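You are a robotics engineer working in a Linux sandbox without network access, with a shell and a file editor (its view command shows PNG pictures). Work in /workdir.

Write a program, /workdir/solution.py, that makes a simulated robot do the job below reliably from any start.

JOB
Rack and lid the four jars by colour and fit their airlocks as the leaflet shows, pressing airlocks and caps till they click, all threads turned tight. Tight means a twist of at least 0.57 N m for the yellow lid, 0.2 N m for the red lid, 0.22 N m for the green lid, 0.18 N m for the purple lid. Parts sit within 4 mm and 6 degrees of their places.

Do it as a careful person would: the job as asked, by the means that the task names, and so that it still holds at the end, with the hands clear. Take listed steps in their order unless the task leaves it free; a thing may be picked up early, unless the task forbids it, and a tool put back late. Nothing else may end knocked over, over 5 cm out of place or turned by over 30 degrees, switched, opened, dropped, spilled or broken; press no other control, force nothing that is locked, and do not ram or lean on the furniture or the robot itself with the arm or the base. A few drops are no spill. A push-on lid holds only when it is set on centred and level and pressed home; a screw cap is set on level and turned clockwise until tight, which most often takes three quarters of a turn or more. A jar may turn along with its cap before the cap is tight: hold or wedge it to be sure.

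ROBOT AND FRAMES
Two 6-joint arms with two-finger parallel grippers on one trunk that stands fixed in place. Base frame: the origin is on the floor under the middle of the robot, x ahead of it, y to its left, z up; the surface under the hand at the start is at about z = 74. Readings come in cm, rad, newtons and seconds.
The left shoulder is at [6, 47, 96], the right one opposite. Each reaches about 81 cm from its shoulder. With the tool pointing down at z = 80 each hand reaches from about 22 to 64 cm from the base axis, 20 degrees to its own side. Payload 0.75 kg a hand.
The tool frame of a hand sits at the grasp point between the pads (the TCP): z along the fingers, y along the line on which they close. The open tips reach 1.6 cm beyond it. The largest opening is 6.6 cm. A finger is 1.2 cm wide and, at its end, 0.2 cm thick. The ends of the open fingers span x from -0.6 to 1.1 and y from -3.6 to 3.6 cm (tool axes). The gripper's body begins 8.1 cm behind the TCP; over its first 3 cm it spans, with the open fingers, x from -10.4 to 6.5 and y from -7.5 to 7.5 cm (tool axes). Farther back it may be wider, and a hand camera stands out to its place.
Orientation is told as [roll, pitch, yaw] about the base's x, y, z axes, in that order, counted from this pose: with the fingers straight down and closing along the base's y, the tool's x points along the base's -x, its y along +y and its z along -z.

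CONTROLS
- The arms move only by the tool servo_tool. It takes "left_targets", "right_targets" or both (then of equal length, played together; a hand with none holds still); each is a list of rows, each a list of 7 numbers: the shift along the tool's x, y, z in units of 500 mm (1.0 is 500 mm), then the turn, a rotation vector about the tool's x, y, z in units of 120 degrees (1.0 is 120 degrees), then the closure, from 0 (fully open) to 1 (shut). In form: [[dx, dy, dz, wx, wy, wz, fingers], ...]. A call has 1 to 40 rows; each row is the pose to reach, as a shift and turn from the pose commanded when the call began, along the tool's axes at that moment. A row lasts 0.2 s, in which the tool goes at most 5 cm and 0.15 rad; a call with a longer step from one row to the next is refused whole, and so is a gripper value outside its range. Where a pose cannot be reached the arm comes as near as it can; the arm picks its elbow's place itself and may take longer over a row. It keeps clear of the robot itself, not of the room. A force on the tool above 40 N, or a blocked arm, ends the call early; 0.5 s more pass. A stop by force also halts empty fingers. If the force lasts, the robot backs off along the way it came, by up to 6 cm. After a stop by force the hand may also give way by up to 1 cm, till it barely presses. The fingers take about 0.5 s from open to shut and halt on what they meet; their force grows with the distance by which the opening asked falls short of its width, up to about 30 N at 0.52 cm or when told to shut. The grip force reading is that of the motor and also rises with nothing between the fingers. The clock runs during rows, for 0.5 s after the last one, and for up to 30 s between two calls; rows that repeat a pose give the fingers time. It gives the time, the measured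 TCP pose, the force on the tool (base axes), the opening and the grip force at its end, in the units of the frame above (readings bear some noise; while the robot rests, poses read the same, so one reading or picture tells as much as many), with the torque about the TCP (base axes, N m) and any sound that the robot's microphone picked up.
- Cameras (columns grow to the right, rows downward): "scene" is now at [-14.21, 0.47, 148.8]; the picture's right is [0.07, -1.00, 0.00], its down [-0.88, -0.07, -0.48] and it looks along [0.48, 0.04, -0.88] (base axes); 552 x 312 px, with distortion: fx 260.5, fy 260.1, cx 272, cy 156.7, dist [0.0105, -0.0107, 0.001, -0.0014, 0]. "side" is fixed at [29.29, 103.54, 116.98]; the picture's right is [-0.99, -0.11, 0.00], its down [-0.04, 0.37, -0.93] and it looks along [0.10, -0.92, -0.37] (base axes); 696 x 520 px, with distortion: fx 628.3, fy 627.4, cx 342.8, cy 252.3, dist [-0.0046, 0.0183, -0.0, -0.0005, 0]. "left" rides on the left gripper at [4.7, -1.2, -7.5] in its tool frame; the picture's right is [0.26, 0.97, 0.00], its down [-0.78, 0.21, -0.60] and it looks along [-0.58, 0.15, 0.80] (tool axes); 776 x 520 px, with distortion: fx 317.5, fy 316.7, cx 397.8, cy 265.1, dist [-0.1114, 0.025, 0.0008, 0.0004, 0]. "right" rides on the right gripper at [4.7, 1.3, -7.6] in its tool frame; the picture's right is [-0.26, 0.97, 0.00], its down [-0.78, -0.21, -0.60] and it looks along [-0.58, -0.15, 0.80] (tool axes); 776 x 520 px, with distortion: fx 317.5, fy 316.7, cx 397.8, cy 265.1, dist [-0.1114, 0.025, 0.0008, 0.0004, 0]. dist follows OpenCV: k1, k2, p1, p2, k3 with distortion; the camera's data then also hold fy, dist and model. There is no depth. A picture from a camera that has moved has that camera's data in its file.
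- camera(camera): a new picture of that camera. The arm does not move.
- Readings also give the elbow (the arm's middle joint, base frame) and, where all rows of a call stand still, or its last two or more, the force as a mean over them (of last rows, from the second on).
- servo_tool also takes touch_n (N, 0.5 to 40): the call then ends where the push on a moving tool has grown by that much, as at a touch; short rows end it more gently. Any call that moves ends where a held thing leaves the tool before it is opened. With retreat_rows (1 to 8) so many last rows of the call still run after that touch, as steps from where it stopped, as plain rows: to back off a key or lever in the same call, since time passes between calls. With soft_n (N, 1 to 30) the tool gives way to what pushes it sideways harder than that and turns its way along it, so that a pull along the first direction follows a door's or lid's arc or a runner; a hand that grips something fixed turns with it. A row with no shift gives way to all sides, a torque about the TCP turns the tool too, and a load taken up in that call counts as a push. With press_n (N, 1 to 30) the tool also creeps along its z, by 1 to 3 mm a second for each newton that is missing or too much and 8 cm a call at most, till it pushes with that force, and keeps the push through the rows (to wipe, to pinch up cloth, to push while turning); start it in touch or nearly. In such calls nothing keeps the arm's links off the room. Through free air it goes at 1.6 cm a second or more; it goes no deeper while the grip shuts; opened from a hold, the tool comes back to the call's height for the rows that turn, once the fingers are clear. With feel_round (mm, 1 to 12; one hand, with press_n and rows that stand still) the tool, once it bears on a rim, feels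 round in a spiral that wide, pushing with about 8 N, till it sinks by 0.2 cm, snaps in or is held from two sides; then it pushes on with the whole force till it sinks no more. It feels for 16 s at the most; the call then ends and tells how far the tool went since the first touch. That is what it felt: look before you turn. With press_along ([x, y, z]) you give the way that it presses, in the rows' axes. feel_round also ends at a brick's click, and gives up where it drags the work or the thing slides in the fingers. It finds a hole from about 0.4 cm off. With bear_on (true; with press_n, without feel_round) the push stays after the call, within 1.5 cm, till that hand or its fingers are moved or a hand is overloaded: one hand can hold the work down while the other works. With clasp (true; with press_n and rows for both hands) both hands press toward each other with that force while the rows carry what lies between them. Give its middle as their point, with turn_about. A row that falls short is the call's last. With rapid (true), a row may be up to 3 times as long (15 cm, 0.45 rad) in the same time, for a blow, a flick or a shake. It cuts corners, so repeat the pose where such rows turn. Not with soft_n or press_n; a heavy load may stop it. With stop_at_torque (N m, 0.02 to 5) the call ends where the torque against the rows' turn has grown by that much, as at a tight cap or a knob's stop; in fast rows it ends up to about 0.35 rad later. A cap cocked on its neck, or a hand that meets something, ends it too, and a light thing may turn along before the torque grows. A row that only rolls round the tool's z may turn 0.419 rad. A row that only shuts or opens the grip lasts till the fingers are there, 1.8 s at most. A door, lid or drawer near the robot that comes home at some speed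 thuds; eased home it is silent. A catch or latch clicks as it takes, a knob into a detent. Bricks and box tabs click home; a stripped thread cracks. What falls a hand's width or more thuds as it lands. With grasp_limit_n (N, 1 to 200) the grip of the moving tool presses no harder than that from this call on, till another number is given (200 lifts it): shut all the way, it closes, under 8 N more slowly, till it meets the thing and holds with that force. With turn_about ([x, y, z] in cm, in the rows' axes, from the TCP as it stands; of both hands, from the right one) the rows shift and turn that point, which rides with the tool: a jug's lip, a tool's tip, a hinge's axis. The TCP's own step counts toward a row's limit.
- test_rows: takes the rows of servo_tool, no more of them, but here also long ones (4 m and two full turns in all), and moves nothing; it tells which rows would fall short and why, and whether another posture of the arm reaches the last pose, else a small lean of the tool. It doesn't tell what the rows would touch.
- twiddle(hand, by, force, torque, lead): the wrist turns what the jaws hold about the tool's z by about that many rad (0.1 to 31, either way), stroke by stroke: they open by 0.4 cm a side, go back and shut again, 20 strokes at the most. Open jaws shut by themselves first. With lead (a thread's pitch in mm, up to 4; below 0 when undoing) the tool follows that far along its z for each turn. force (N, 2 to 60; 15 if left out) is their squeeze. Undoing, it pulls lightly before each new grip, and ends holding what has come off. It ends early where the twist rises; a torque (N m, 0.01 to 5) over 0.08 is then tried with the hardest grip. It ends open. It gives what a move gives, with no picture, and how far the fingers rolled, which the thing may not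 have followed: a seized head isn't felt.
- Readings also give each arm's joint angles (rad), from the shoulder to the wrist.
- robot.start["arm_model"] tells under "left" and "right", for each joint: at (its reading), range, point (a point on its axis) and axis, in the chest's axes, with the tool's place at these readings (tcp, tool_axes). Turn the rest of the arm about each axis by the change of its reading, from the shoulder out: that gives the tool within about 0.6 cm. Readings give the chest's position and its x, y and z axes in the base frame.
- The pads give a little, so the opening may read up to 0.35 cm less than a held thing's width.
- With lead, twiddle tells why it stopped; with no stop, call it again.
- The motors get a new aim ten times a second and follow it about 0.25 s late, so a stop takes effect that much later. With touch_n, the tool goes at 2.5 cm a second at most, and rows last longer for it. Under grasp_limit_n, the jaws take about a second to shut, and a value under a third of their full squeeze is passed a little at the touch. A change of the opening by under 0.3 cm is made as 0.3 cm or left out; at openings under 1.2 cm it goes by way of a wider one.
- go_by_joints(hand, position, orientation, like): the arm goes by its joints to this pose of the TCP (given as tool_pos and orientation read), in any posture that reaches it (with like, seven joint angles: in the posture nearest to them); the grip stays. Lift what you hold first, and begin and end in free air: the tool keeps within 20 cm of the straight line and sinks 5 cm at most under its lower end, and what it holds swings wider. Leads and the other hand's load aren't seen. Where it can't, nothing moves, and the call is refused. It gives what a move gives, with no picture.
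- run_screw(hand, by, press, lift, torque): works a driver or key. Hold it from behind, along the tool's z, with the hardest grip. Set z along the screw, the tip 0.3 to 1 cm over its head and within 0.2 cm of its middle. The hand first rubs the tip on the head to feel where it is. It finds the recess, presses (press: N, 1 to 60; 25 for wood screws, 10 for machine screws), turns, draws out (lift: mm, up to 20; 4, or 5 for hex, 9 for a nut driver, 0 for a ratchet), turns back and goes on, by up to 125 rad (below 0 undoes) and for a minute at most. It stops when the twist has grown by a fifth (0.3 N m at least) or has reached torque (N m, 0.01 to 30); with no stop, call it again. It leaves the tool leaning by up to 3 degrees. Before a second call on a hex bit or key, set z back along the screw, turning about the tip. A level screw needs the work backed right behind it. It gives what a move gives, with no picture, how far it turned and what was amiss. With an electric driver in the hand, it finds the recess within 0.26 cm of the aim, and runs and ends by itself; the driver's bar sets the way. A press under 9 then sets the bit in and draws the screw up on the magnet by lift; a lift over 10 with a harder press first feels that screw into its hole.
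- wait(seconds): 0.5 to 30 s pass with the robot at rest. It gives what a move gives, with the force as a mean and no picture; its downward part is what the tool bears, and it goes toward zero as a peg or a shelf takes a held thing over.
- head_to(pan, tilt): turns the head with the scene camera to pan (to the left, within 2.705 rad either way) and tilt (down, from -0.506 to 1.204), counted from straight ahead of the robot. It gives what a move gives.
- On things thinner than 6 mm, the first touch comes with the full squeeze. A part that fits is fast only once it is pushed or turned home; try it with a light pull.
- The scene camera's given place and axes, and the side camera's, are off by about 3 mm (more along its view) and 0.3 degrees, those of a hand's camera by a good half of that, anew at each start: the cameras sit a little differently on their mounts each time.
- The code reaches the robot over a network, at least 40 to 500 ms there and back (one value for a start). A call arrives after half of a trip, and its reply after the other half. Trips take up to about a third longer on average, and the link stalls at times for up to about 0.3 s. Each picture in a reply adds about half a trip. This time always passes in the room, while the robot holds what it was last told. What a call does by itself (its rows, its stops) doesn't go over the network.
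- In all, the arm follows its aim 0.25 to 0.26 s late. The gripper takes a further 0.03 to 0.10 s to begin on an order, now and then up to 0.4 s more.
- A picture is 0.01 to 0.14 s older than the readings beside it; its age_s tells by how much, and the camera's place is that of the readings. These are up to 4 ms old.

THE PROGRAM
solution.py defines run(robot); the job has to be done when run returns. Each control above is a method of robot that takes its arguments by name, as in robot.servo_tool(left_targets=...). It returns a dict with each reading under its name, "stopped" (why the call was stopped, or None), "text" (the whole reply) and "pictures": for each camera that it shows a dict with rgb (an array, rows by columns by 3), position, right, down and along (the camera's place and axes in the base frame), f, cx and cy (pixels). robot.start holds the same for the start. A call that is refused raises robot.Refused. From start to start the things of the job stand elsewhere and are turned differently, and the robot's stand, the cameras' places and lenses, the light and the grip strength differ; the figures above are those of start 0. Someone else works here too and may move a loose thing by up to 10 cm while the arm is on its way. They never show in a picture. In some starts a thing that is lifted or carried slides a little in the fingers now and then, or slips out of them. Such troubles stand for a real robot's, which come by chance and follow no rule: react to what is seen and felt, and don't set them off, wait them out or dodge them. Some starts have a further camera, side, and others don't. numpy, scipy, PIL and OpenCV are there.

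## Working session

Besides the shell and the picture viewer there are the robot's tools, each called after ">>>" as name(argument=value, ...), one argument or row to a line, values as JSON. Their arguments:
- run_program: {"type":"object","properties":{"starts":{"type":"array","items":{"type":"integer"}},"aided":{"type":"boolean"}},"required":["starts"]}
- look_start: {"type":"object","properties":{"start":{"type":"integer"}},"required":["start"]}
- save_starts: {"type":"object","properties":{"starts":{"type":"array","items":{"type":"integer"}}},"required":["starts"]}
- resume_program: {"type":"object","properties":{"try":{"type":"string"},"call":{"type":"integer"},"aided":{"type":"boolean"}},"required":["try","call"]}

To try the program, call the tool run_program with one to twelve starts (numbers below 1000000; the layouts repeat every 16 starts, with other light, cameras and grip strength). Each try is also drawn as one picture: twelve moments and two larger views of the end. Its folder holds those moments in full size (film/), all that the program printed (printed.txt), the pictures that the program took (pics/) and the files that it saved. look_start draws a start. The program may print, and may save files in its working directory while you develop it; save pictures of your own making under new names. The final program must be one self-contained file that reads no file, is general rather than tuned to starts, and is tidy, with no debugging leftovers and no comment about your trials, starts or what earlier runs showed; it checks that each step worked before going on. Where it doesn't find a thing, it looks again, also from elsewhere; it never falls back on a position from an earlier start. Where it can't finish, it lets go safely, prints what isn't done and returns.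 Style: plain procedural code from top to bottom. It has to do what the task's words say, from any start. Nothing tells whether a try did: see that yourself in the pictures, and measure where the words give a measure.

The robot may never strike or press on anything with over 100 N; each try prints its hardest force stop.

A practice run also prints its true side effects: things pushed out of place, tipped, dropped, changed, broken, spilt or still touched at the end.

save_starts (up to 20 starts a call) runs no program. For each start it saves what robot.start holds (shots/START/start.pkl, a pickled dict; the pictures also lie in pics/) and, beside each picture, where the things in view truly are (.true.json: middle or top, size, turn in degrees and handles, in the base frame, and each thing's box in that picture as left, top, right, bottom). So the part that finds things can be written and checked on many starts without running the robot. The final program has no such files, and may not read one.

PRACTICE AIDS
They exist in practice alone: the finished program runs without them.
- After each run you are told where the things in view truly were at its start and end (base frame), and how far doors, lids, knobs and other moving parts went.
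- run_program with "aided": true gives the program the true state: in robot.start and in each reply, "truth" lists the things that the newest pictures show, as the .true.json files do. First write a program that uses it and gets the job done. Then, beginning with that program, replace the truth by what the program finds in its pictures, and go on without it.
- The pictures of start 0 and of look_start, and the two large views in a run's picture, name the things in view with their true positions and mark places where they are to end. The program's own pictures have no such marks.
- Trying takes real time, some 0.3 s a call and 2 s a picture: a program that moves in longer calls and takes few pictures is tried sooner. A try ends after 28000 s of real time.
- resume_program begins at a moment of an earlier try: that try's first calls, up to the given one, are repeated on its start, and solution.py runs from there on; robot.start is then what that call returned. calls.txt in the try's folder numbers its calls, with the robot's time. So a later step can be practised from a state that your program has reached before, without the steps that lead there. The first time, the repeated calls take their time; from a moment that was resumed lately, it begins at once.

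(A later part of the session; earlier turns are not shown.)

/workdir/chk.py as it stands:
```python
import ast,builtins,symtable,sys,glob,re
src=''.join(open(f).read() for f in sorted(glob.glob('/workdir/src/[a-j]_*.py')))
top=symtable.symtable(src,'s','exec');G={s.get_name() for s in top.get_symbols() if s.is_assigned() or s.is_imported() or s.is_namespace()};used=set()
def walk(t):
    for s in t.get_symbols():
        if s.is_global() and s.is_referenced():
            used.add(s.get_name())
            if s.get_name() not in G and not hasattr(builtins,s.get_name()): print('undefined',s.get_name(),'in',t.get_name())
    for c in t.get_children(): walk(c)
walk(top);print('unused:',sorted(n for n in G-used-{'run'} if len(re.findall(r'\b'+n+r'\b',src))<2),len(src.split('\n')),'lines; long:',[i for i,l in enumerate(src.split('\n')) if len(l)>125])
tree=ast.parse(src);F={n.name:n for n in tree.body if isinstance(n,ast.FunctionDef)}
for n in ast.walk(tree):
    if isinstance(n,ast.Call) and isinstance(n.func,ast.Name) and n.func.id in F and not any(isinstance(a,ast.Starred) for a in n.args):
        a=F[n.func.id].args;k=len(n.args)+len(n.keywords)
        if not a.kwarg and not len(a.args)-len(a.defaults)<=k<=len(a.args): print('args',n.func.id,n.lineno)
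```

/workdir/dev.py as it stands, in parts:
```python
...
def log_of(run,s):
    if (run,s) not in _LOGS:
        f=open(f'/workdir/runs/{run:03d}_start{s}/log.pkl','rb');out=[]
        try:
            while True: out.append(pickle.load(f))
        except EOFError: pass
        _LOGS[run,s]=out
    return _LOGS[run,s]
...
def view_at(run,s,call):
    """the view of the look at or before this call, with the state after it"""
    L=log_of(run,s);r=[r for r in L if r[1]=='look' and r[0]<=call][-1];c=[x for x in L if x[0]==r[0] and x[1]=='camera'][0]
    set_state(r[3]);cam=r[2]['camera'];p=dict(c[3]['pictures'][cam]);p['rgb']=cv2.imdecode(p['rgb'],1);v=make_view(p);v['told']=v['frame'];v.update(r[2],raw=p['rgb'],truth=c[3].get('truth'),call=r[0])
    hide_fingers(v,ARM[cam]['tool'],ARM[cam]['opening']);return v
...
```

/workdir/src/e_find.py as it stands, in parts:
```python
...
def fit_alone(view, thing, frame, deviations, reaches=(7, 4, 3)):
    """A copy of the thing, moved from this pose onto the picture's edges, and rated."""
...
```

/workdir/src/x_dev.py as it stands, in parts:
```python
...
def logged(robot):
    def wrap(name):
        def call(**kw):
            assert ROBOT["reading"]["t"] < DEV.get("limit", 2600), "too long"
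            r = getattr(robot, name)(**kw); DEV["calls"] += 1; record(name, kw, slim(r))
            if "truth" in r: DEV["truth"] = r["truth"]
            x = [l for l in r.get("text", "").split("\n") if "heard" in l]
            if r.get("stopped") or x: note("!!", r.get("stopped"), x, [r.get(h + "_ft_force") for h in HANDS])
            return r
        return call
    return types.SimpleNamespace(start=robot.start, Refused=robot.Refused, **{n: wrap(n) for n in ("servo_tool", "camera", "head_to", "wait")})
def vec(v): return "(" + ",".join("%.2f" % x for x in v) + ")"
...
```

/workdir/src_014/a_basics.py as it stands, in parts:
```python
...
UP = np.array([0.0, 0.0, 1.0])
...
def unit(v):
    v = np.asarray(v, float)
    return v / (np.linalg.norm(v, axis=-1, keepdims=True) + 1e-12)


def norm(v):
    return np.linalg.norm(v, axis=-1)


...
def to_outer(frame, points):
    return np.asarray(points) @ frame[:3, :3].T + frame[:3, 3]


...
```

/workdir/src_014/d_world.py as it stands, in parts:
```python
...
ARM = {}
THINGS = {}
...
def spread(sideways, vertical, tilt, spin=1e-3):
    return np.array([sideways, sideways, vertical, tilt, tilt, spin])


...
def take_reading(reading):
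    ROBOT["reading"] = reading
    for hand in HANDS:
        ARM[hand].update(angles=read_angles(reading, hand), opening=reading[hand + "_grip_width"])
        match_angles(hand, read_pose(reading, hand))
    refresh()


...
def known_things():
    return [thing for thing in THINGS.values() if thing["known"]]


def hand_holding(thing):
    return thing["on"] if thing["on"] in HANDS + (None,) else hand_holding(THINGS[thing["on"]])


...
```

```bash
cd /workdir && cat > t32.py <<'E'
exec(open("dev.py").read())
# tip offset from mouth: logged belief vs refit with the present cues
run,s,lo,hi=map(int,sys.argv[1:5]);n=sys.argv[5].replace('_',' ');o=[]
for r in log_of(run,s):
    if lo<=r[0]<=hi and r[1]=='look':
        v=view_at(run,s,r[0]);t=THINGS[n];lid=min((x for x in known_things() if x['kind']=='lid'),key=lambda x:norm(x['pose'][:3,3]-t['pose'][:3,3]));m=to_outer(lid['pose'],[0,0,.95])
        f=fit_alone(v,t,t['pose'],spread(.5,.5,.1),(14,7,4,3,3));l=fit_alone(v,lid,lid['pose'],spread(.2,.05,.02));h=hand_holding(t) or 'left';X=unit(ARM[h]['tool'][:3,0]*[1,1,0]);B=np.array([X,np.cross(UP,X),UP])
        print(r[0],B@(to_outer(t['pose'],[0,0,-4.5])-m),'new',B@(to_outer(f['pose'],[0,0,-4.5])-m),'m%.2f'%f['match'],'lid',B@(l['pose'][:3,3]-lid['pose'][:3,3]),'%.2f'%lid['match'])
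    elif lo<=r[0]<=hi and r[1]=='servo_tool' and 'lid' in dir():
        take_reading(r[3]);print('   ',r[0],B@(to_outer(t['pose'],[0,0,-4.5])-m),r[3][h+'_ft_force'][2])
E
python3 t32.py 15 2 534 552 airlock_4; python3 t32.py 15 15 555 563 airlock_3;  python3 t32.py 15 13 579 588 airlock_2
```

```text
534 [0.09 0.03 1.8 ] new [0.1  0.04 1.8 ] m0.82 lid [ 0.01 -0.    0.01] 0.95
    535 [-0.16 -0.02  1.44] -2.3
536 [ 0.03 -0.03  1.47] new [ 0.04 -0.03  1.46] m0.82 lid [ 0. -0.  0.] 0.93
    537 [-0.2  -0.07  0.89] 0.9
    538 [ 0.02 -0.13  0.35] -0.4
    539 [-0.01 -0.    0.46] -3.1
    540 [-0.08  0.03 -0.33] -2.5
541 [ 0.23  0.01 -0.36] new [ 0.31 -0.01 -0.37] m0.85 lid [-0.01 -0.   -0.  ] 0.76
    542 [ 0.19 -0.    1.09] 0.5
    543 [ 0.05 -0.13  1.01] -3.3
544 [ 0.28 -0.16  1.02] new [ 0.32 -0.16  1.02] m0.79 lid [ 0.01 -0.    0.01] 0.91
    545 [-0.05  0.16  1.03] 0.6
546 [0.15 0.13 1.  ] new [0.19 0.12 0.99] m0.80 lid [ 0.01 -0.    0.  ] 0.95
    547 [-0.03  0.03  0.53] 0.0
    548 [ 0.09 -0.1   0.21] 0.6
    549 [0.06 0.07 0.24] -2.6
    550 [ 0.01  0.12 -0.43] -1.7
551 [ 0.21  0.09 -0.42] new [ 0.22  0.09 -0.42] m0.87 lid [0.04 0.   0.02] 0.74
    552 [ 0.18 -0.07  0.15] -1.4
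555 [0.04 0.13 1.5 ] new [0.02 0.13 1.49] m0.83 lid [ 0.01 -0.    0.01] 0.97
    556 [-0.09 -0.01  0.99] -2.2
557 [-0.01  0.16  0.91] new [-0.03  0.15  0.91] m0.78 lid [ 0.02 -0.01  0.01] 0.96
    558 [-0.06  0.02  0.49] 0.6
    559 [ 0.   -0.03  0.28] 1.0
    560 [-0.02  0.11 -0.35] 1.3
561 [ 0.06  0.13 -0.48] new [ 0.08  0.13 -0.48] m0.81 lid [ 0.03 -0.    0.03] 0.79
    562 [ 0.13 -0.12  0.64] -3.3
    563 [-0.05 -0.2   0.91] -3.4
579 [-0.08 -0.2   2.79] new [-0.07 -0.2   2.79] m0.81 lid [ 0.01 -0.    0.01] 0.99
    580 [-0.03 -0.05  1.54] 2.8
581 [0.02 0.02 1.6 ] new [0.01 0.02 1.57] m0.85 lid [0.04 0.   0.04] 0.93
    582 [-0.03  0.03  0.88] -1.7
583 [0.15 0.06 1.07] new [-0.05  0.04  0.88] m0.83 lid [0.05 0.01 0.05] 0.89
    584 [ 0.07 -0.01  0.44] -2.7
    585 [0.06 0.01 0.46] -1.5
    586 [0.01 0.02 0.48] 0.5
    587 [-0.11  0.09  0.06] 1.9
588 [0.22 0.05 0.38] new [0.2  0.06 0.39] m0.80 lid [0.05 0.01 0.06] 0.86
```

```bash
cd /workdir && ls && wc -l src/*.py && cat exp.sh && cat ed.py
```

```text
an.py
boxpose.py
chk.py
dev.py
ed.py
ex
exp.sh
kin0.py
lst.py
mont.py
o.py
pics
runs
s.py
shots
solution.py
src
src_014
src_old
start0
t1.py
t10.py
t11.py
t12.py
t13.py
t14.py
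t15.py
t16.py
t17.py
t18.py
t19.py
t2.py
t20.py
t21.py
t22.py
t23.py
t24.py
t25.py
t26.py
t27.py
t28.py
t29.py
t3.py
t30.py
t31.py
t32.py
t4.py
t5.py
t6.py
t7.py
t8.py
t9.py
v
   150 src/a_basics.py
   101 src/b_shapes.py
   255 src/c_vision.py
   234 src/d_world.py
   313 src/e_find.py
   132 src/f_motion.py
   123 src/g_space.py
   146 src/h_look.py
   161 src/i_plan.py
   589 src/j_job.py
    37 src/k.py
    80 src/x_dev.py
  2321 total
#!/bin/bash
cat /workdir/src/[a-j]_*.py /workdir/src/x_dev.py $1 > /workdir/solution.py
python3 /workdir/chk.py
def sub(p,*pairs):
    import glob
    p=glob.glob('/workdir/src/'+p+'_*')[0] if len(p)==1 else p
    s=open(p).read()
    for a,b in zip(pairs[::2],pairs[1::2]):
        assert a in s,(p,a);s=s.replace(a,b)
    open(p,'w').write(s)
def func(p,text,after=None):
    """replace (or insert after another) a top-level function"""
    import glob,re
    p=glob.glob('/workdir/src/'+p+'_*')[0];s=open(p).read();text=text.strip('\n')+'\n'
    name=after or re.match(r'def (\w+)',text).group(1)
    m=re.search(r'^def '+name+r'\(.*?\n(?=\n\n\S|\Z)',s,re.S|re.M);assert m,name
    open(p,'w').write(s[:m.end()]+'\n\n'+text+s[m.end():] if after else s[:m.start()]+text+s[m.end():])
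def drop(p,name):
    import glob,re
    p=glob.glob('/workdir/src/'+p+'_*')[0];s=open(p).read()
    m=re.search(r'\n\n^def '+name+r'\(.*?\n(?=\n\n\S|\Z)',s,re.S|re.M);assert m,name
    open(p,'w').write(s[:m.start()]+s[m.end():])
```

```bash
cd /workdir && cat src/j_job.py | head -420
```

```text
# ---------------------------------------------------------------- taking and putting

TIGHT = {"yellow": 0.57, "red": 0.2, "green": 0.22, "purple": 0.18}
WRIST_FRICTION = 0.07
ENTRY_DEPTHS = {"jar": (2.6, 1.8), "lid": (0.9, 0.52), "airlock": (1.9, 1.4), "float": (1.2, 0.7), "cap": (0.75, 0.4)}
FLOAT_DEPTH = 4.75
FRUITLESS = []


def holds_still(hand, thing):
    """Whether the part is still between the fingers; if it is not, the belief about it is given up."""
    if thing["on"] == hand and ARM[hand]["opening"] < 0.2:
        lose(thing)
    return thing["on"] == hand


def shut_on(hand, thing, width):
    """Closes the fingers; a round part then lies midway between them and square to them."""
    set_opening(hand, 0)
    if not -0.6 < ARM[hand]["opening"] - width < 0.4:
        return False
    local = inverse(ARM[hand]["tool"]) @ thing["pose"]
    square = [0, 1, 0] if abs(local[1, 2]) > 0.7 else [1, 0, 1]
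    local = pose(local[:3, 3] * [1, 0, 1], turn_onto(local[:3, 2], local[:3, 2] * square) @ local[:3, :3])
    set_thing(thing, ARM[hand]["tool"] @ local, np.array([0.25, 0.12, 0.25, 0.04, 0.1, 0.04]), hand)
    return True


def way_out(tool):
    """The direction nearest to up in which the fingers slide off a part."""
    return unit(UP - tool[:3, 1] * tool[2, 1])


def back_off(hand, tool):
    """A pose over this one from which the camera has a good view of what was between the fingers."""
    choices = np.array([shifted(tool, up * way_out(tool) - back * tool[:3, 2]) for up, back in ((3, 4), (5, 1), (4, 0))])
    room = clearance(choices, hand_balls(FULL_OPENING))
    return choices[np.argmin(np.minimum(posture_cost(hand, choices), 99) / 4 + np.arange(3) - 6 * np.minimum(room, 1.2))]


def withdraw(hand):
    """Takes the opened fingers up and off a part."""
    ARM[hand].update(push=0.0, bound=False)
    tool = ARM[hand]["tool"]
    above = shifted(tool, 2.5 * way_out(tool))
    follow({hand: np.r_[line_path(hand, tool, above, 5), line_path(hand, above, back_off(hand, tool), 10)]})


def let_go(hand, thing, on=None):
    set_opening(hand, min(ARM[hand]["opening"] + 1.3, FULL_OPENING))
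    set_thing(thing, thing["pose"], spread(0.25, 0.25, 0.08, 0.08), on)
    withdraw(hand)


def has_stayed(thing, frame, within):
    return thing["known"] and norm(step_between(frame, thing["pose"]) * [1, 1, 1, 4, 4, 4]) < within


def reach_round(hand, thing, grasp):
    """Brings the open fingers down round the part, looking on the way. False if it moved or they were held up."""
    planned, narrow = thing["pose"], grasp["opening"] < grasp["width"] + 1.05 < 6
    ARM[hand]["closure"] = 1 - grasp["opening"] / FULL_OPENING
    target = planned @ grasp["hold"]
    out = way_out(target)
    for rise in (2.8, 1.5) if narrow else (2.8,):
        go_straight(hand, shifted(target, rise * out), 8)
        look(hand)
        if not has_stayed(thing, planned, 1.5):
            return False
        target = thing["pose"] @ grasp["hold"]
        settle(hand, shifted(target, (rise - 0.3) * out), *((0.08, 3) if rise < 2 else (0.2, 1)))
    go_straight(hand, target, 4)
    if (ARM[hand]["tool"] - target)[:3, 3] @ out < 0.7:
        settle(hand, target, 0.15, 1)
    return (ARM[hand]["tool"] - target)[:3, 3] @ out < 0.35


def pick(thing, onward):
    """Takes the part by its best grasp and lifts it. Returns the hand, or None if it has to be tried anew."""
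    for _ in range(3):
        grasp = best_grasp(thing, onward)
        hand, planned = grasp["hand"], thing["pose"]
        if not np.isfinite(grasp["cost"]):
            return None
        ARM[hand]["closure"] = 0.0
        ready = park(OTHER[hand]) and travel(hand, back_off(hand, planned @ grasp["hold"])) and look(hand)
        if not (ready and thing["known"]) or has_stayed(thing, planned, 0.6):
            break
    thing.setdefault("failures", np.zeros(onward.shape))[grasp["index"]] += 4
    if not (ready and has_stayed(thing, planned, 1.5)):
        return None
    if reach_round(hand, thing, grasp) and shut_on(hand, thing, grasp["width"]):
        tool, axis = ARM[hand]["tool"], thing["pose"][:3, 2]
        up = axis if thing["kind"] == "jar" and axis[2] > 0.8 else UP
        go_straight(hand, shifted(tool, (4 if np.isfinite(posture_cost(hand, shifted(tool, 4 * up))) else 3) * up), 6)
    else:
        set_opening(hand, grasp["opening"])
        withdraw(hand)
    held = holds_still(hand, thing)
    look(hand)
    return hand if held else None


def tool_for(thing, middle, axis=UP):
    """The tool's pose that puts the held part's middle and axis there."""
    frame = thing["pose"]
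    return pose(middle, turn_onto(frame[:3, 2], axis) @ frame[:3, :3]) @ inverse(frame) @ ARM[hand_holding(thing)]["tool"]


def lay_down(hand, thing, place):
    """Lowers the part till it rests on flat ground."""
    middle, axis = place["pose"][:3, 3], place["pose"][:3, 2]
    go_straight(hand, tool_for(thing, middle + 1.0 * UP, axis))
    look(hand)
    if holds_still(hand, thing):
        go_straight(hand, tool_for(thing, middle - 0.15 * UP, axis), 3, 2)
    return holds_still(hand, thing)


def depth_in(thing, place):
    return mouth_of(place)[2] + SHAPES[thing["kind"]]["half"] - thing["pose"][2, 3]


def tool_at_depth(thing, place, depth, aside=0, axis=UP):
    """The tool's pose that puts the held part's foot so deep in the mouth."""
    return tool_for(thing, mouth_of(place) + aside - depth * UP + SHAPES[thing["kind"]]["half"] * axis, axis)


def jar_under(name):
    """The racked jar that is, or carries, the thing of this name."""
    thing = THINGS.get(name)
    return thing and (thing if thing["on"] == "rack" else jar_under(thing["on"]))


def expect_upright(name):
    """A racked jar sways at a touch, and stands straight again once it is left alone."""
    jar = jar_under(name)
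    if jar:
        middle = seat_in(THINGS["rack"], "jar", jar["colour"])["pose"][:3, 3]
        set_thing(jar, pose(middle + np.clip(jar["pose"][:3, 3] - middle, -0.08, 0.08) * [1, 1, 0]),
                  spread(0.1, 0.02, 0.003), "rack")


def fix_in(thing, place, depth):
    """Believes from now on that the part is fast in its seat."""
    local = pose(place["mouth"] + (SHAPES[thing["kind"]]["half"] - depth) * UP)
    set_thing(thing, THINGS[place["on"]]["pose"] @ local, spread(0.03, 0.04, 0.006), place["on"])
    thing["fitted"] = True
    expect_upright(thing["name"])


def hooking_poses(thing, place, side):
    """A skirt dips on one side, comes up against the neck there, and is levelled over it."""
    axis = unit(UP + side * 0.45 / (SHAPES[thing["kind"]]["radius"] - 0.3))
    stops = ((-0.85, 0.3, axis), (-0.08, 0.3, axis), (-0.08, -0.3, axis), (0.35, -0.25, UP),
             (ENTRY_DEPTHS[thing["kind"]][0], 0, UP))
    return [tool_at_depth(thing, place, depth, out * side, up) for depth, out, up in stops]


def hook_on(hand, thing, place, attempt):
    """Sets a lid or cap over its neck."""
    near = unit(ARM[hand]["tool"][:3, 0] * [1, 1, 0])
    sides = [near, -near, np.cross(UP, near), np.cross(near, UP)]
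    dipped = np.array([hooking_poses(thing, place, side)[1] for side in sides])
    cost = grasp_costs(hand, dipped, ARM[hand]["opening"], (thing["name"], place["on"])) + [0, 0.5, 1, 1]
    side = sides[np.argsort(cost)[attempt % max(1, (cost < cost.min() + 5).sum())]]
    go_straight(hand, hooking_poses(thing, place, side)[0], 4)
    look(hand)
    poses = hooking_poses(thing, place, side)
    if holds_still(hand, thing) and go_straight(hand, poses[1], 2, 2) and go_straight(hand, poses[2], 1.5, 2):
        follow({hand: np.r_[line_path(hand, poses[2], poses[3], 1.5), line_path(hand, poses[3], poses[4], 1.5)]}, 2)


def lower_in(hand, thing, place, attempt):
    """Lowers a part straight into a hole; later attempts aim a little to its sides."""
    aside = 0.13 * leaning_axes(90 * DEG, 5)[2 * attempt % 5] * (attempt > 1)
    aim = ENTRY_DEPTHS[thing["kind"]][0]
    go_straight(hand, tool_at_depth(thing, place, -0.6), 4)
    look(hand)
    settle(hand, tool_at_depth(thing, place, -0.3, aside), 0.07)
    for depth in (max(0.7, 0.42 * aim), aim):
        went = go_straight(hand, tool_at_depth(thing, place, depth, aside), 2.5, 2)
        if not went or depth_in(thing, place) < depth - 0.35:
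            break


def enter(hand, thing, place):
    """Brings the part into the mouth. If it comes to rest on the rim, lifts it and aims anew."""
    for attempt in range(7):
        if not (holds_still(hand, thing) and go_straight(hand, tool_at_depth(thing, place, -1.4), 5)):
            return False
        look(hand)
        clear_height = ARM[hand]["tool"][2, 3]
        if holds_still(hand, thing):
            (hook_on if thing["kind"] in ("lid", "cap") else lower_in)(hand, thing, place, attempt)
        if not holds_still(hand, thing):
            return False
        loosen(thing, spread(0.1, 0.1, 0.05, 0.05))
        if jar_under(place["on"]):
            loosen(jar_under(place["on"]), spread(0.1, 0.02, 0.02))
        look(hand)
        if depth_in(thing, place) > ENTRY_DEPTHS[thing["kind"]][1] and is_over(thing, place, 0.4, 8):
            return holds_still(hand, thing)
        go_straight(hand, shifted(ARM[hand]["tool"], (clear_height - ARM[hand]["tool"][2, 3]) * UP), 4)
        expect_upright(place["on"])
    return False


def is_over(thing, place, within, degrees):
    return norm((thing["pose"][:3, 3] - mouth_of(place))[:2]) < within and thing["pose"][2, 2] > np.cos(degrees * DEG)


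def press_home(hand, thing, place):
    """Pushes harder and harder till the part clicks."""
    home = tool_at_depth(thing, place, SEAT_DEPTH[thing["kind"]])
    for push in (12, 17, 22, 27, 32):
        above = ARM[hand]["tool"][2, 3] - home[2, 3]
        if "snap" not in ROBOT["heard"] and above > -0.5:
            go_straight(hand, shifted(home, max(above, 0) * UP), 2, 5, push)
    ease_off(hand)
    return "snap" in ROBOT["heard"]


def ease_off(hand):
    if ARM[hand]["push"]:
        go_straight(hand, ARM[hand]["tool"], 2, 3, 2)


def sits_in(view, thing, place, depth, within=0.35):
    """Whether the picture shows the part upright in the mouth, and that deep."""
    seen = rate(view, thing)["match"] > 0.6 * SURE_MATCH[thing["kind"]] or vouched_for(thing, known_things())
    return seen and is_over(thing, place, 0.45, 6) and abs(depth_in(thing, place) - depth) < within


def float_is_in(hand, thing, place):
    """Whether the float has sunk into its airlock: it shows in the mouth but doesn't stand out of it."""
    set_thing(thing, pose(mouth_of(place) - 3.05 * UP), spread(0.1, 0.05, 0.01), place["on"])
    view = look(hand)
    for rise in (0.3, 1.2):
        stuck = fit_alone(view, thing, pose(mouth_of(place) + rise * UP), spread(0.3, 0.5, 0.15), (14, 7, 3))
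        if stuck["match"] > 0.7 and stuck["pose"][2, 3] > mouth_of(place)[2] - 1:
            set_thing(thing, stuck["pose"], spread(0.2, 0.2, 0.05))
            return False
    red, blue = chroma(sample(view["rgb"], project(view, mouth_of(place) - np.c_[[1.35, 2, 2.6]] * UP)))
    return (blue - red).max() > 0.1


def put(hand, thing, place, tool, for_good):
    """Carries the part to a place and leaves it there; in its seat it counts as fitted once that is seen or heard."""
    kind, held_as = thing["kind"], thing["local"]
    hover = shifted(tool, (SEAT_DEPTH[kind] * ("mouth" in place) + 2.5) * UP)
    if not travel(hand, hover if np.isfinite(posture_cost(hand, hover)) else shifted(tool, 4 * UP)):
        place["onward"] = place.get("onward", 0) + 10
        return
    look(hand)
    if not holds_still(hand, thing) or angle_between(held_as[:3, 2], thing["local"][:3, 2]) > 8 * DEG:
        return
    if "mouth" not in place:
        if lay_down(hand, thing, place):
            let_go(hand, thing)
            look(hand)
        return
    ROBOT["heard"] = ""
    entered = enter(hand, thing, place)
    if not holds_still(hand, thing):
        set_thing(thing, place["pose"], spread(0.3, 0.3, 0.1))
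    elif not entered:
        place["onward"] = place.get("onward", 0) + 100
        return
    clicked = entered and kind in ("airlock", "cap") and for_good and press_home(hand, thing, place)
    let_go(hand, thing, place["on"])
    expect_upright(place["on"])
    sits = float_is_in(hand, thing, place) if kind == "float" else sits_in(look(hand), thing, place, SEAT_DEPTH[kind])
    if for_good and (clicked if kind in ("airlock", "cap") else sits):
        fix_in(thing, place, FLOAT_DEPTH if kind == "float" else SEAT_DEPTH[kind])
    elif thing["known"] and (for_good or not entered):
        set_thing(thing, thing["pose"], spread(0.3, 0.3, 0.1, 0.1))


def deliver(hand, thing, goal, places):
    """Puts the held part in its seat or, if that can't be done with this grasp, down on the way."""
    thing.pop("failures", None)
    for _ in range(5):
        if holds_still(hand, thing):
            cost, place, tool = best_place(hand, thing, goal, places)
            if np.isfinite(cost):
                put(hand, thing, place, tool, place is goal)
    if holds_still(hand, thing):
        set_aside(hand, thing)


def bring(thing, goal, places, onward):
    """Takes the part to its seat, unless a closer look shows it there already."""
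    kind = thing["kind"]
    if kind in ("jar", "lid") and is_over(thing, goal, 1.0, 12):
        view = look_at(thing["pose"][:3, 3], 1, 20)
        if view and thing["known"] and sits_in(view, thing, goal, SEAT_DEPTH[kind] + 0.2, 0.5):
            fix_in(thing, goal, SEAT_DEPTH[kind])
    hand = thing["known"] and not thing["fitted"] and pick(thing, onward)
    if hand:
        deliver(hand, thing, goal, places)


def set_aside(hand, thing):
    """Puts the held part down on the nearest free spot, as it is."""
    axis = thing["pose"][:3, 2]
    for spot in sorted(free_spots(thing), key=lambda spot: norm(spot - SHOULDER[hand])):
        place = {"pose": pose(spot + resting_height(thing["kind"], axis) * UP, thing["pose"][:3, :3])}
        if travel(hand, tool_for(thing, place["pose"][:3, 3] + 3 * UP, axis)):
            lay_down(hand, thing, place)
            break
    let_go(hand, thing)
    look(hand)


def open_seats(kind):
    """The seats that are ready for a part of this kind, each with the parts that could go there."""
    seats = []
    for colour in COLOURS[::-1] if kind in ("jar", "lid") else COLOURS:
        jar, lid = THINGS[colour + " jar"], THINGS[colour + " lid"]
        airlock = part_on(lid, "airlock")
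        if next_step(colour) == kind:
            parent = {"jar": THINGS["rack"], "lid": jar, "airlock": lid}.get(kind, airlock)
            parts = [thing for thing in known_things() if thing["kind"] == kind and not thing["fitted"]
                     and thing["colour"] not in set(COLOURS) - {colour}]
            seats.append((seat_in(parent, kind, colour), [airlock] if kind == "airlock" and airlock else parts))
    return seats


def next_step(colour):
    """What this jar needs next; None when it is complete."""
    lid = THINGS[colour + " lid"]
    if not THINGS[colour + " jar"]["fitted"]:
        return "jar"
    if not lid["tight"]:
        return "turn" if lid["fitted"] else "lid"
    airlock = part_on(lid, "airlock")
    for kind in ("airlock", "float", "cap"):
        part = airlock if kind == "airlock" else part_on(airlock, kind)
        if not (part and part["fitted"]):
            return kind
    return None


def fit_one(kind):
    """Fits the part of this kind that is easiest to fit, or takes it a stage on its way."""
    if missing_parts([kind]) and FRUITLESS.count(kind) < 2 and not search([kind]):
        FRUITLESS.append(kind)
    options = []
    for rank, (goal, parts) in enumerate(open_seats(kind)):
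        if parts and (not options or min(options)[0] > (DETOUR if kind in ("jar", "lid") else 99)):
            places, onward = routes_to(parts[0], goal)
            options += [(best_grasp(part, onward)["cost"] + 8 * rank, rank, part["name"], goal, places, onward)
                        for part in parts]
    if options:
        cost, _, name, goal, places, onward = min(options)
        thing = THINGS[name]
        if not np.isfinite(cost):
            thing["looks"] = thing.get("looks", 0) + 1
            if thing["looks"] < 4:
                look_at(thing["pose"][:3, 3], thing["looks"], 20)
        make_sure_of(thing)
        if thing["known"]:
            bring(thing, goal, places, onward)


# ---------------------------------------------------------------- screwing

def twist_felt(hand):
    return -np.dot(ROBOT["reading"][hand + "_wrist_torque"], ARM[hand]["tool"][:3, 2]) - WRIST_FRICTION


def upright_tool(hand, middle, roll):
    """The pose in which the tool holds a lid from straight above, with the wrist rolled so far."""
    tool = pose(middle + 1.15 * UP, TOOL_DOWN)
    return tool @ pose(0, turn((roll - goal_angles(hand, tool)[5]) * UP)) @ pose([-0.1, 0, 0])


def roll_about(hand, tool, point, by, push):
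    count = int(abs(by) / 0.13) + 2
    turns = np.outer(np.arange(1, count + 1) / count * by, tool[:3, 2])
    return follow({hand: goal_angles(hand, np.array([turned_about(tool, point, vector) for vector in turns]))}, 1, push)


def twist_tight(hand, wanted):
    """Rolls the wrist on step by step till the twist is well above the wanted one."""
    twists = [0.0, 0.0]
    while min(twists[-2:]) < wanted + 0.2 and len(twists) < 20 and ARM[hand]["angles"][5] < 2.7:
        step = np.clip((wanted + 0.35 - twists[-1]) / 4, 0.01, 0.12)
        send_commands({hand: [ARM[hand]["command"] @ pose(0, turn(share * step * UP)) for share in (0.5, 1, 1)]})
        twists.append(twist_felt(hand))
    send_commands({hand: [ARM[hand]["command"] @ pose(0, turn(-twists[-1] / 25 * UP))] * 2})
    return np.minimum(twists[1:], twists[:-1]).max() > wanted + 0.1


def tighten_with_both_hands(hand, jar, lid):
    """Lifts the jar by its lid, has the other hand hold it, turns the lid tight and sees that it is right down."""
    helper, side = OTHER[hand], np.sign(SHOULDER[hand][1])
    ARM[helper]["closure"] = 0.0
    ready = (go_straight(hand, shifted(ARM[hand]["tool"], 4 * UP), 5)
             and travel(hand, pose([37, 3 * side, 102], pointing(-90 * DEG * side, 33 * DEG))) and look(hand))
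    for back in (9, 5, 0):
        ready = ready and holds_still(hand, jar)
        if ready:
            axes = turn_onto(-ARM[hand]["tool"][:3, 2], jar["pose"][:3, 2]) @ pointing(90 * DEG * side, 47 * DEG)
            grasp = pose(to_outer(jar["pose"], [0, 0, -1.8]), axes) @ pose([-0.3, 0, -0.4 - back])
            ready = travel(helper, grasp) if back == 9 else go_straight(helper, grasp, 5)
            ready = ready and (not back or rate(look(helper), jar)["match"] > 0.4)
    if ready and holds_still(hand, jar):
        set_opening(helper, 0)
        ARM[helper]["bound"] = ARM[hand]["bound"] = True
        tight = ARM[helper]["opening"] > 4.8 and twist_tight(hand, TIGHT[lid["colour"]])
        set_opening(helper, FULL_OPENING)
        ARM[helper]["bound"] = ARM[hand]["bound"] = False
        go_straight(helper, ARM[helper]["tool"] @ pose([0, 0, -8]))
        loosen(jar, spread(0.15, 0.1, 0.04, 0.04))
        loosen(lid, spread(0.02, 0.2, 0.02))
        look(helper)
```

```bash
cd /workdir && sed -n 420,600p src/j_job.py; cat src/x_dev.py
```

```text
        look(helper)
        lid["tight"] = tight and abs(lid["local"][2, 3] - LID_HEIGHT) < 0.22 and lid["local"][2, 2] > np.cos(4 * DEG)
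    park(helper)


def run_down(hand, lid, neck, by):
    """Takes hold of the lid from above and turns it so far down its thread. False if it doesn't sit right."""
    ARM[hand]["closure"] = 0.0
    if not (park(OTHER[hand]) and travel(hand, shifted(upright_tool(hand, lid["pose"][:3, 3], -2.6), 2.6 * UP))):
        return False
    loosen(lid, spread(0.05, 0.2, 0.02))
    if sits_in(look(hand), lid, neck, 1.0, 0.55):
        middle = lid["pose"][:3, 3]
        tool = upright_tool(hand, middle, -2.6)
        go_straight(hand, tool, 4)
        settle(hand, tool, 0.12, 2)
        if shut_on(hand, lid, GRIPS["lid"][0][2]):
            ARM[hand]["bound"] = True
            go_straight(hand, tool, 2, 3, 8)
            roll_about(hand, tool, middle, by, 10)
            ease_off(hand)
            ARM[hand]["bound"] = False
            if ARM[hand]["opening"] > 4.5:
                return True
        set_opening(hand, FULL_OPENING)
        withdraw(hand)
    lid["fitted"] = False
    set_thing(lid, lid["pose"], spread(0.3, 0.3, 0.1, 0.1))
    return False


def screw_tight(colour):
    """Runs the lid down in two strokes, tightens it and racks the jar again."""
    jar, lid = THINGS[colour + " jar"], THINGS[colour + " lid"]
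    hand, neck = nearer_hand(lid["pose"][:3, 3]), seat_in(jar, "lid")
    if not run_down(hand, lid, neck, 5.2):
        return
    let_go(hand, lid, jar["name"])
    fix_in(lid, neck, 1.1)
    if run_down(hand, lid, neck, 3.3):
        frame = lid["pose"]
        set_thing(jar, frame @ pose(-LID_HEIGHT * UP), np.array([0.3, 0.2, 0.15, 0.04, 0.06, 0.01]), hand)
        set_thing(lid, frame, spread(0.02, 0.04, 0.005), jar["name"])
        jar["fitted"] = False
        tighten_with_both_hands(hand, jar, lid)
        deliver(hand, jar, seat_in(THINGS["rack"], "jar", colour), [])


# ---------------------------------------------------------------- sliding the rack

def working_pose():
    """Where the rack should stand so that a hand can reach straight down on each jar."""
    rack, outline = THINGS["rack"]["pose"], surface_points("rack")
    options = []
    for x in np.arange(31.0, max(rack[0, 3], 31.5)):
        for y in rack[1, 3] + np.arange(-2.0, 2.1):
            frame = pose([x, y, rack[2, 3]], turn(-90 * DEG * UP))
            sockets = to_outer(frame, [[along, SOCKET_Y, 0] for along in SOCKET_X.values()])
            reach = np.min([norm((sockets - SHOULDER[hand])[:, :2]) for hand in HANDS], 0).max()
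            sweep = np.array([to_outer(nudged(rack, share * step_between(rack, frame)), outline) for share in (0.3, 0.65, 1)])
            room = min(room_around(sweep, 0, ("rack",)).min(), table_margin(sweep).min())
            options.append((max(reach, 51) + 0.1 * y - 0.05 * x - 0.7 * min(x, 32) - 5 * min(room, 1.5), frame))
    return min(options, key=lambda option: option[0])[1]


def fingertip_holds(hand, goal, spot, way):
    """The tool's poses, in the rack's frame, with the shut fingertips at this spot; the roomiest first."""
    rack, balls = THINGS["rack"]["pose"], hand_balls(0.7)
    tips = np.array([pose(spot, rack[:3, :3].T @ pointing(heading * DEG, tilt * DEG)) @ pose([-0.3, 0, -1.2])
                     for heading in range(0, 360, 10) for tilt in range(-30, 56, 5)])
    for _ in range(6 * (way > 0)):
        tips[:, 1, 3] += (distance_to(SHAPES["rack"], placed_balls(tips, balls)) - balls[:, 3]).min(1) - 0.15
    before = rack @ pose([0, -way, 0]) @ tips
    cost = 12 * tips[:, 2, 2] + sum(posture_cost(hand, tools) for tools in (before, pose(4 * UP) @ before, goal @ tips))
    cost -= 12 * sum(np.minimum(clearance(tools, balls, ("rack",)), 1) for tools in (before, pose(4 * UP) @ before, rack @ tips))
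    return [tips[choice] for choice in np.argsort(cost)[:8] if np.isfinite(cost[choice])]


def slide_rack(goal, spots, way):
    """Slides the rack with both hands' shut fingertips, which bear on these spots of it, toward its y or back."""
    rack, holds = THINGS["rack"], {}
    clear, lifted = pose([0, -way, 0]), pose([0, -way, 4])
    for hand, spot in spots.items():
        set_opening(hand, 0.65)
        holds[hand] = next((hold for hold in fingertip_holds(hand, goal, spot, way)
                            if travel(hand, rack["pose"] @ lifted @ hold)), None)
        if holds[hand] is None:
            return
        look(hand)
    for frames, speed in (((rack["pose"] @ clear,), 5), ((rack["pose"], goal), 3), ((goal @ clear, goal @ lifted), 6)):
        paths = {hand: [] for hand in holds}
        starts = {hand: ARM[hand]["tool"] for hand in holds}
        for frame in frames:
            steps = {hand: step_between(starts[hand], frame @ holds[hand]) for hand in holds}
            count = int(max(norm(step[:3]) for step in steps.values()) / (0.2 * speed)) + 1
            for hand, step in steps.items():
                paths[hand] += [goal_angles(hand, nudged(starts[hand], step * (i + 1) / count)) for i in range(count)]
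                starts[hand] = frame @ holds[hand]
        follow(paths)
    set_thing(rack, goal, spread(0.8, 0.02, 0.001, 0.05))
    for hand in holds:
        look(hand)
    for hand in holds:
        park(hand)
        set_opening(hand, FULL_OPENING)
    find_carrier(overview(), rack, goal[1, 3] + np.arange(-8, 8, 0.8))
    look_at(to_outer(rack["pose"], [-9, 0, 4]))


def is_near(frame, goal, within):
    step = step_between(frame, goal)
    return abs(step[0]) + 13.5 * abs(step[5]) < within and abs(step[1]) < 3.5


def draw_rack_near():
    """Hooks into the end holes and pulls the empty rack into both arms' reach."""
    for _ in range(3):
        goal = working_pose()
        if not is_near(THINGS["rack"]["pose"], goal, 1.6):
            slide_rack(goal, {"left": [-13.5, -1.75, 1.0], "right": [13.5, -1.75, 1.0]}, -1)


def push_rack_back(home):
    for _ in range(3):
        if not is_near(THINGS["rack"]["pose"], home, 3.5) and THINGS["rack"]["pose"][0, 3] < home[0, 3] - 2:
            slide_rack(home, {"left": [-16, -5.5, 0.8], "right": [16, -5.5, 0.8]}, 1)


# ---------------------------------------------------------------- the job

STEPS = {"jar": 24, "lid": 20, "turn": 10, "airlock": 26, "float": 26, "cap": 22}


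def fit_everything():
    """Works through the leaflet's steps; after a mishap the earliest step that is open comes first again."""
    tries = dict.fromkeys(STEPS, 0)
    while True:
        step = next((step for step in STEPS if step in map(next_step, COLOURS) and tries[step] < STEPS[step]), None)
        if step is None:
            return
        tries[step] += 1
        if step == "turn":
            loose = [colour for colour in COLOURS if next_step(colour) == step]
            screw_tight(loose[tries[step] // 7 % len(loose)])
        else:
            fit_one(step)


def assemble():
    if survey():
        home = THINGS["rack"]["pose"]
        draw_rack_near()
        fit_everything()
        push_rack_back(home)


def run(robot):
    begin(robot)
    try:
        assemble()
    except robot.Refused as refusal:
        print("Stopped by a refused call:", refusal)
    for thing in known_things():
        if thing["on"] in HANDS:
            set_aside(thing["on"], thing)
    for hand in HANDS:
        park(hand)
    for colour in COLOURS:
        if next_step(colour):
            print(f"Not done: the {colour} jar, from its step '{next_step(colour)}' on.")


import os, pickle, time, types, traceback
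np.set_printoptions(precision=2, suppress=True, linewidth=190)
DEV = {"calls": 0, "depth": 0, "t0": time.time(), "out": None}
def note(*a): print("%4d %4.0f" % (DEV["calls"], ROBOT.get("reading", {}).get("t", 0)) + " " * DEV["depth"], *a, file=DEV["out"], flush=True)
def slim(r):
    return dict(r, pictures={c: dict(p, rgb=cv2.imencode(".jpg", p["rgb"], [cv2.IMWRITE_JPEG_QUALITY, 97, cv2.IMWRITE_JPEG_SAMPLING_FACTOR, cv2.IMWRITE_JPEG_SAMPLING_FACTOR_444])[1]) for c, p in r.get("pictures", {}).items()})
def state(cov=False): return dict(THINGS=THINGS, ARM=ARM, TABLE=TABLE, FURNITURE=FURNITURE, BELIEF=dict(errors=BELIEF["errors"], cov=BELIEF["cov"] if cov else np.diag(BELIEF["cov"]).copy()))
def record(*a): pickle.dump((DEV["calls"],) + a, DEV["log"]); DEV["log"].flush()
def logged(robot):
    def wrap(name):
        def call(**kw):
            assert ROBOT["reading"]["t"] < DEV.get("limit", 2600), "too long"
            r = getattr(robot, name)(**kw); DEV["calls"] += 1; record(name, kw, slim(r))
            if "truth" in r: DEV["truth"] = r["truth"]
            x = [l for l in r.get("text", "").split("\n") if "heard" in l]
            if r.get("stopped") or x: note("!!", r.get("stopped"), x, [r.get(h + "_ft_force") for h in HANDS])
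            return r
        return call
    return types.SimpleNamespace(start=robot.start, Refused=robot.Refused, **{n: wrap(n) for n in ("servo_tool", "camera", "head_to", "wait")})
def vec(v): return "(" + ",".join("%.2f" % x for x in v) + ")"
def tilt_of(f): return np.arccos(np.clip(f[2, 2], -1, 1)) / DEG
def tell(t):
    s = "%s%s t%.0f m%.2f s%.2f" % (t["name"], vec(t["pose"][:3, 3]), tilt_of(t["pose"]), t["match"], t["share"])
    T = DEV.get("truth", [])
    if T and THINGS["rack"]["known"]:
        off = THINGS["rack"]["pose"][:3, 3] - T[0]["centre"]
        c = [(norm(t["pose"][:3, 3] - off - x["centre"]), i) for i, x in enumerate(T) if x["name"].endswith(t["kind"]) and x["name"].startswith(t["colour"])]
        if c and min(c)[0] < 3: x = T[min(c)[1]]; s += " err%s T%d" % (vec(t["pose"][:3, 3] - off - x["centre"]), x["tilt"])
    return s
def short(a):
    if isinstance(a, dict):
        if "kind" in a: return tell(a)
        if "hold" in a: return "grasp %s g%d sl%.0f c%.1f o%.1f" % (a["hand"], a["index"][1], SLANTS[a["index"][2]] / DEG, a["cost"], a["opening"])
        if "pose" in a: return "@%s%s t%.0f" % (a.get("on"), vec(a["pose"][:3, 3]), tilt_of(a["pose"]))
        return ""
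    if isinstance(a, np.ndarray): return vec(a[:3, 3]) if a.shape == (4, 4) else vec(a) if a.shape == (3,) else ""
    if isinstance(a, tuple): return " ".join(map(short, a))
    if isinstance(a, list): return ""
    return "%.2f" % a if isinstance(a, float) else str(a)
def trace(name, before=True, after=True, save=False):
    f = globals()[name]
    def g(*a, **k):
        if save: record("checkpoint", name, state(True))
        if before: note(">" + name, short(a))
        focus = DEV.get("focus"); DEV["focus"] = next((x for x in a if isinstance(x, dict) and "kind" in x), focus); DEV["depth"] += 1
        try: r = f(*a, **k)
        finally: DEV["depth"] -= 1; DEV["focus"] = focus
        if after is True or (after == "fail" and not r): note("<" + name, "" if before else short(a), "=", short(r))
        return r
    globals()[name] = g
for n in ("fit_one", "screw_tight", "slide_rack"): trace(n, after=False, save=True)
for n in ("survey", "search", "enter", "set_aside"): trace(n)
for n in ("bring", "put", "tighten_with_both_hands"): trace(n, after=False)
for n in ("pick", "press_home", "sits_in", "float_is_in", "twist_felt", "twist_tight", "lose", "accept_sighting", "best_place", "best_grasp"): trace(n, before=False)
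for n in ("travel", "go_to_see", "follow", "reach_round", "run_down"): trace(n, before=False, after="fail")
_look, _run, _shut, _refit = look, run, shut_on, refit
def look(hand, roughly=False):
    v = _look(hand, roughly); record("look", {k: v[k] for k in ("frame", "camera")}, state()); t = DEV.get("focus")
    note("look", hand[0], tell(t) if t else "", "rack m%.2f" % THINGS["rack"]["match"], *(["in" + vec(t["local"][:3, 3])] if t and t["on"] in HANDS else []))
    return v
def shut_on(hand, thing, width):
    r = _shut(hand, thing, width); note("shut", r, ARM[hand]["opening"], ROBOT["reading"][hand + "_finger_force"]); return r
def refit(view, thing):
    m, p = thing["match"], thing["pose"]; _refit(view, thing)
    if thing["match"] != m: note("refit m%.2f" % m, vec(thing["pose"][:3, 3] - p[:3, 3]), tell(thing))
def restore(robot, path, call):
    f = open(path, "rb")
    while True:
        r = pickle.load(f)
        if r[0] == call and r[1] == "checkpoint": break
    s = r[3]; THINGS.update(s["THINGS"]); ARM.update(s["ARM"]); TABLE.update(s["TABLE"]); FURNITURE[:] = s["FURNITURE"]; BELIEF.update(s["BELIEF"]); DEV["calls"] = call
    ROBOT.update(robot=robot, heard=""); take_reading(robot.wait(seconds=0.5))
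def run(robot):
    DEV.update(out=open("out.txt", "w"), log=open("log.pkl", "wb")); record("start", {}, slim(robot.start))
    try: globals().get("experiment", _run)(logged(robot))
    except Exception: note(traceback.format_exc()); print(traceback.format_exc()[-300:])
    note("END", [next_step(c) for c in COLOURS], "real %.0f cpu %.0f" % (time.time() - DEV["t0"], time.process_time()))
    for t in known_things(): note("  ", tell(t), t["on"])
```

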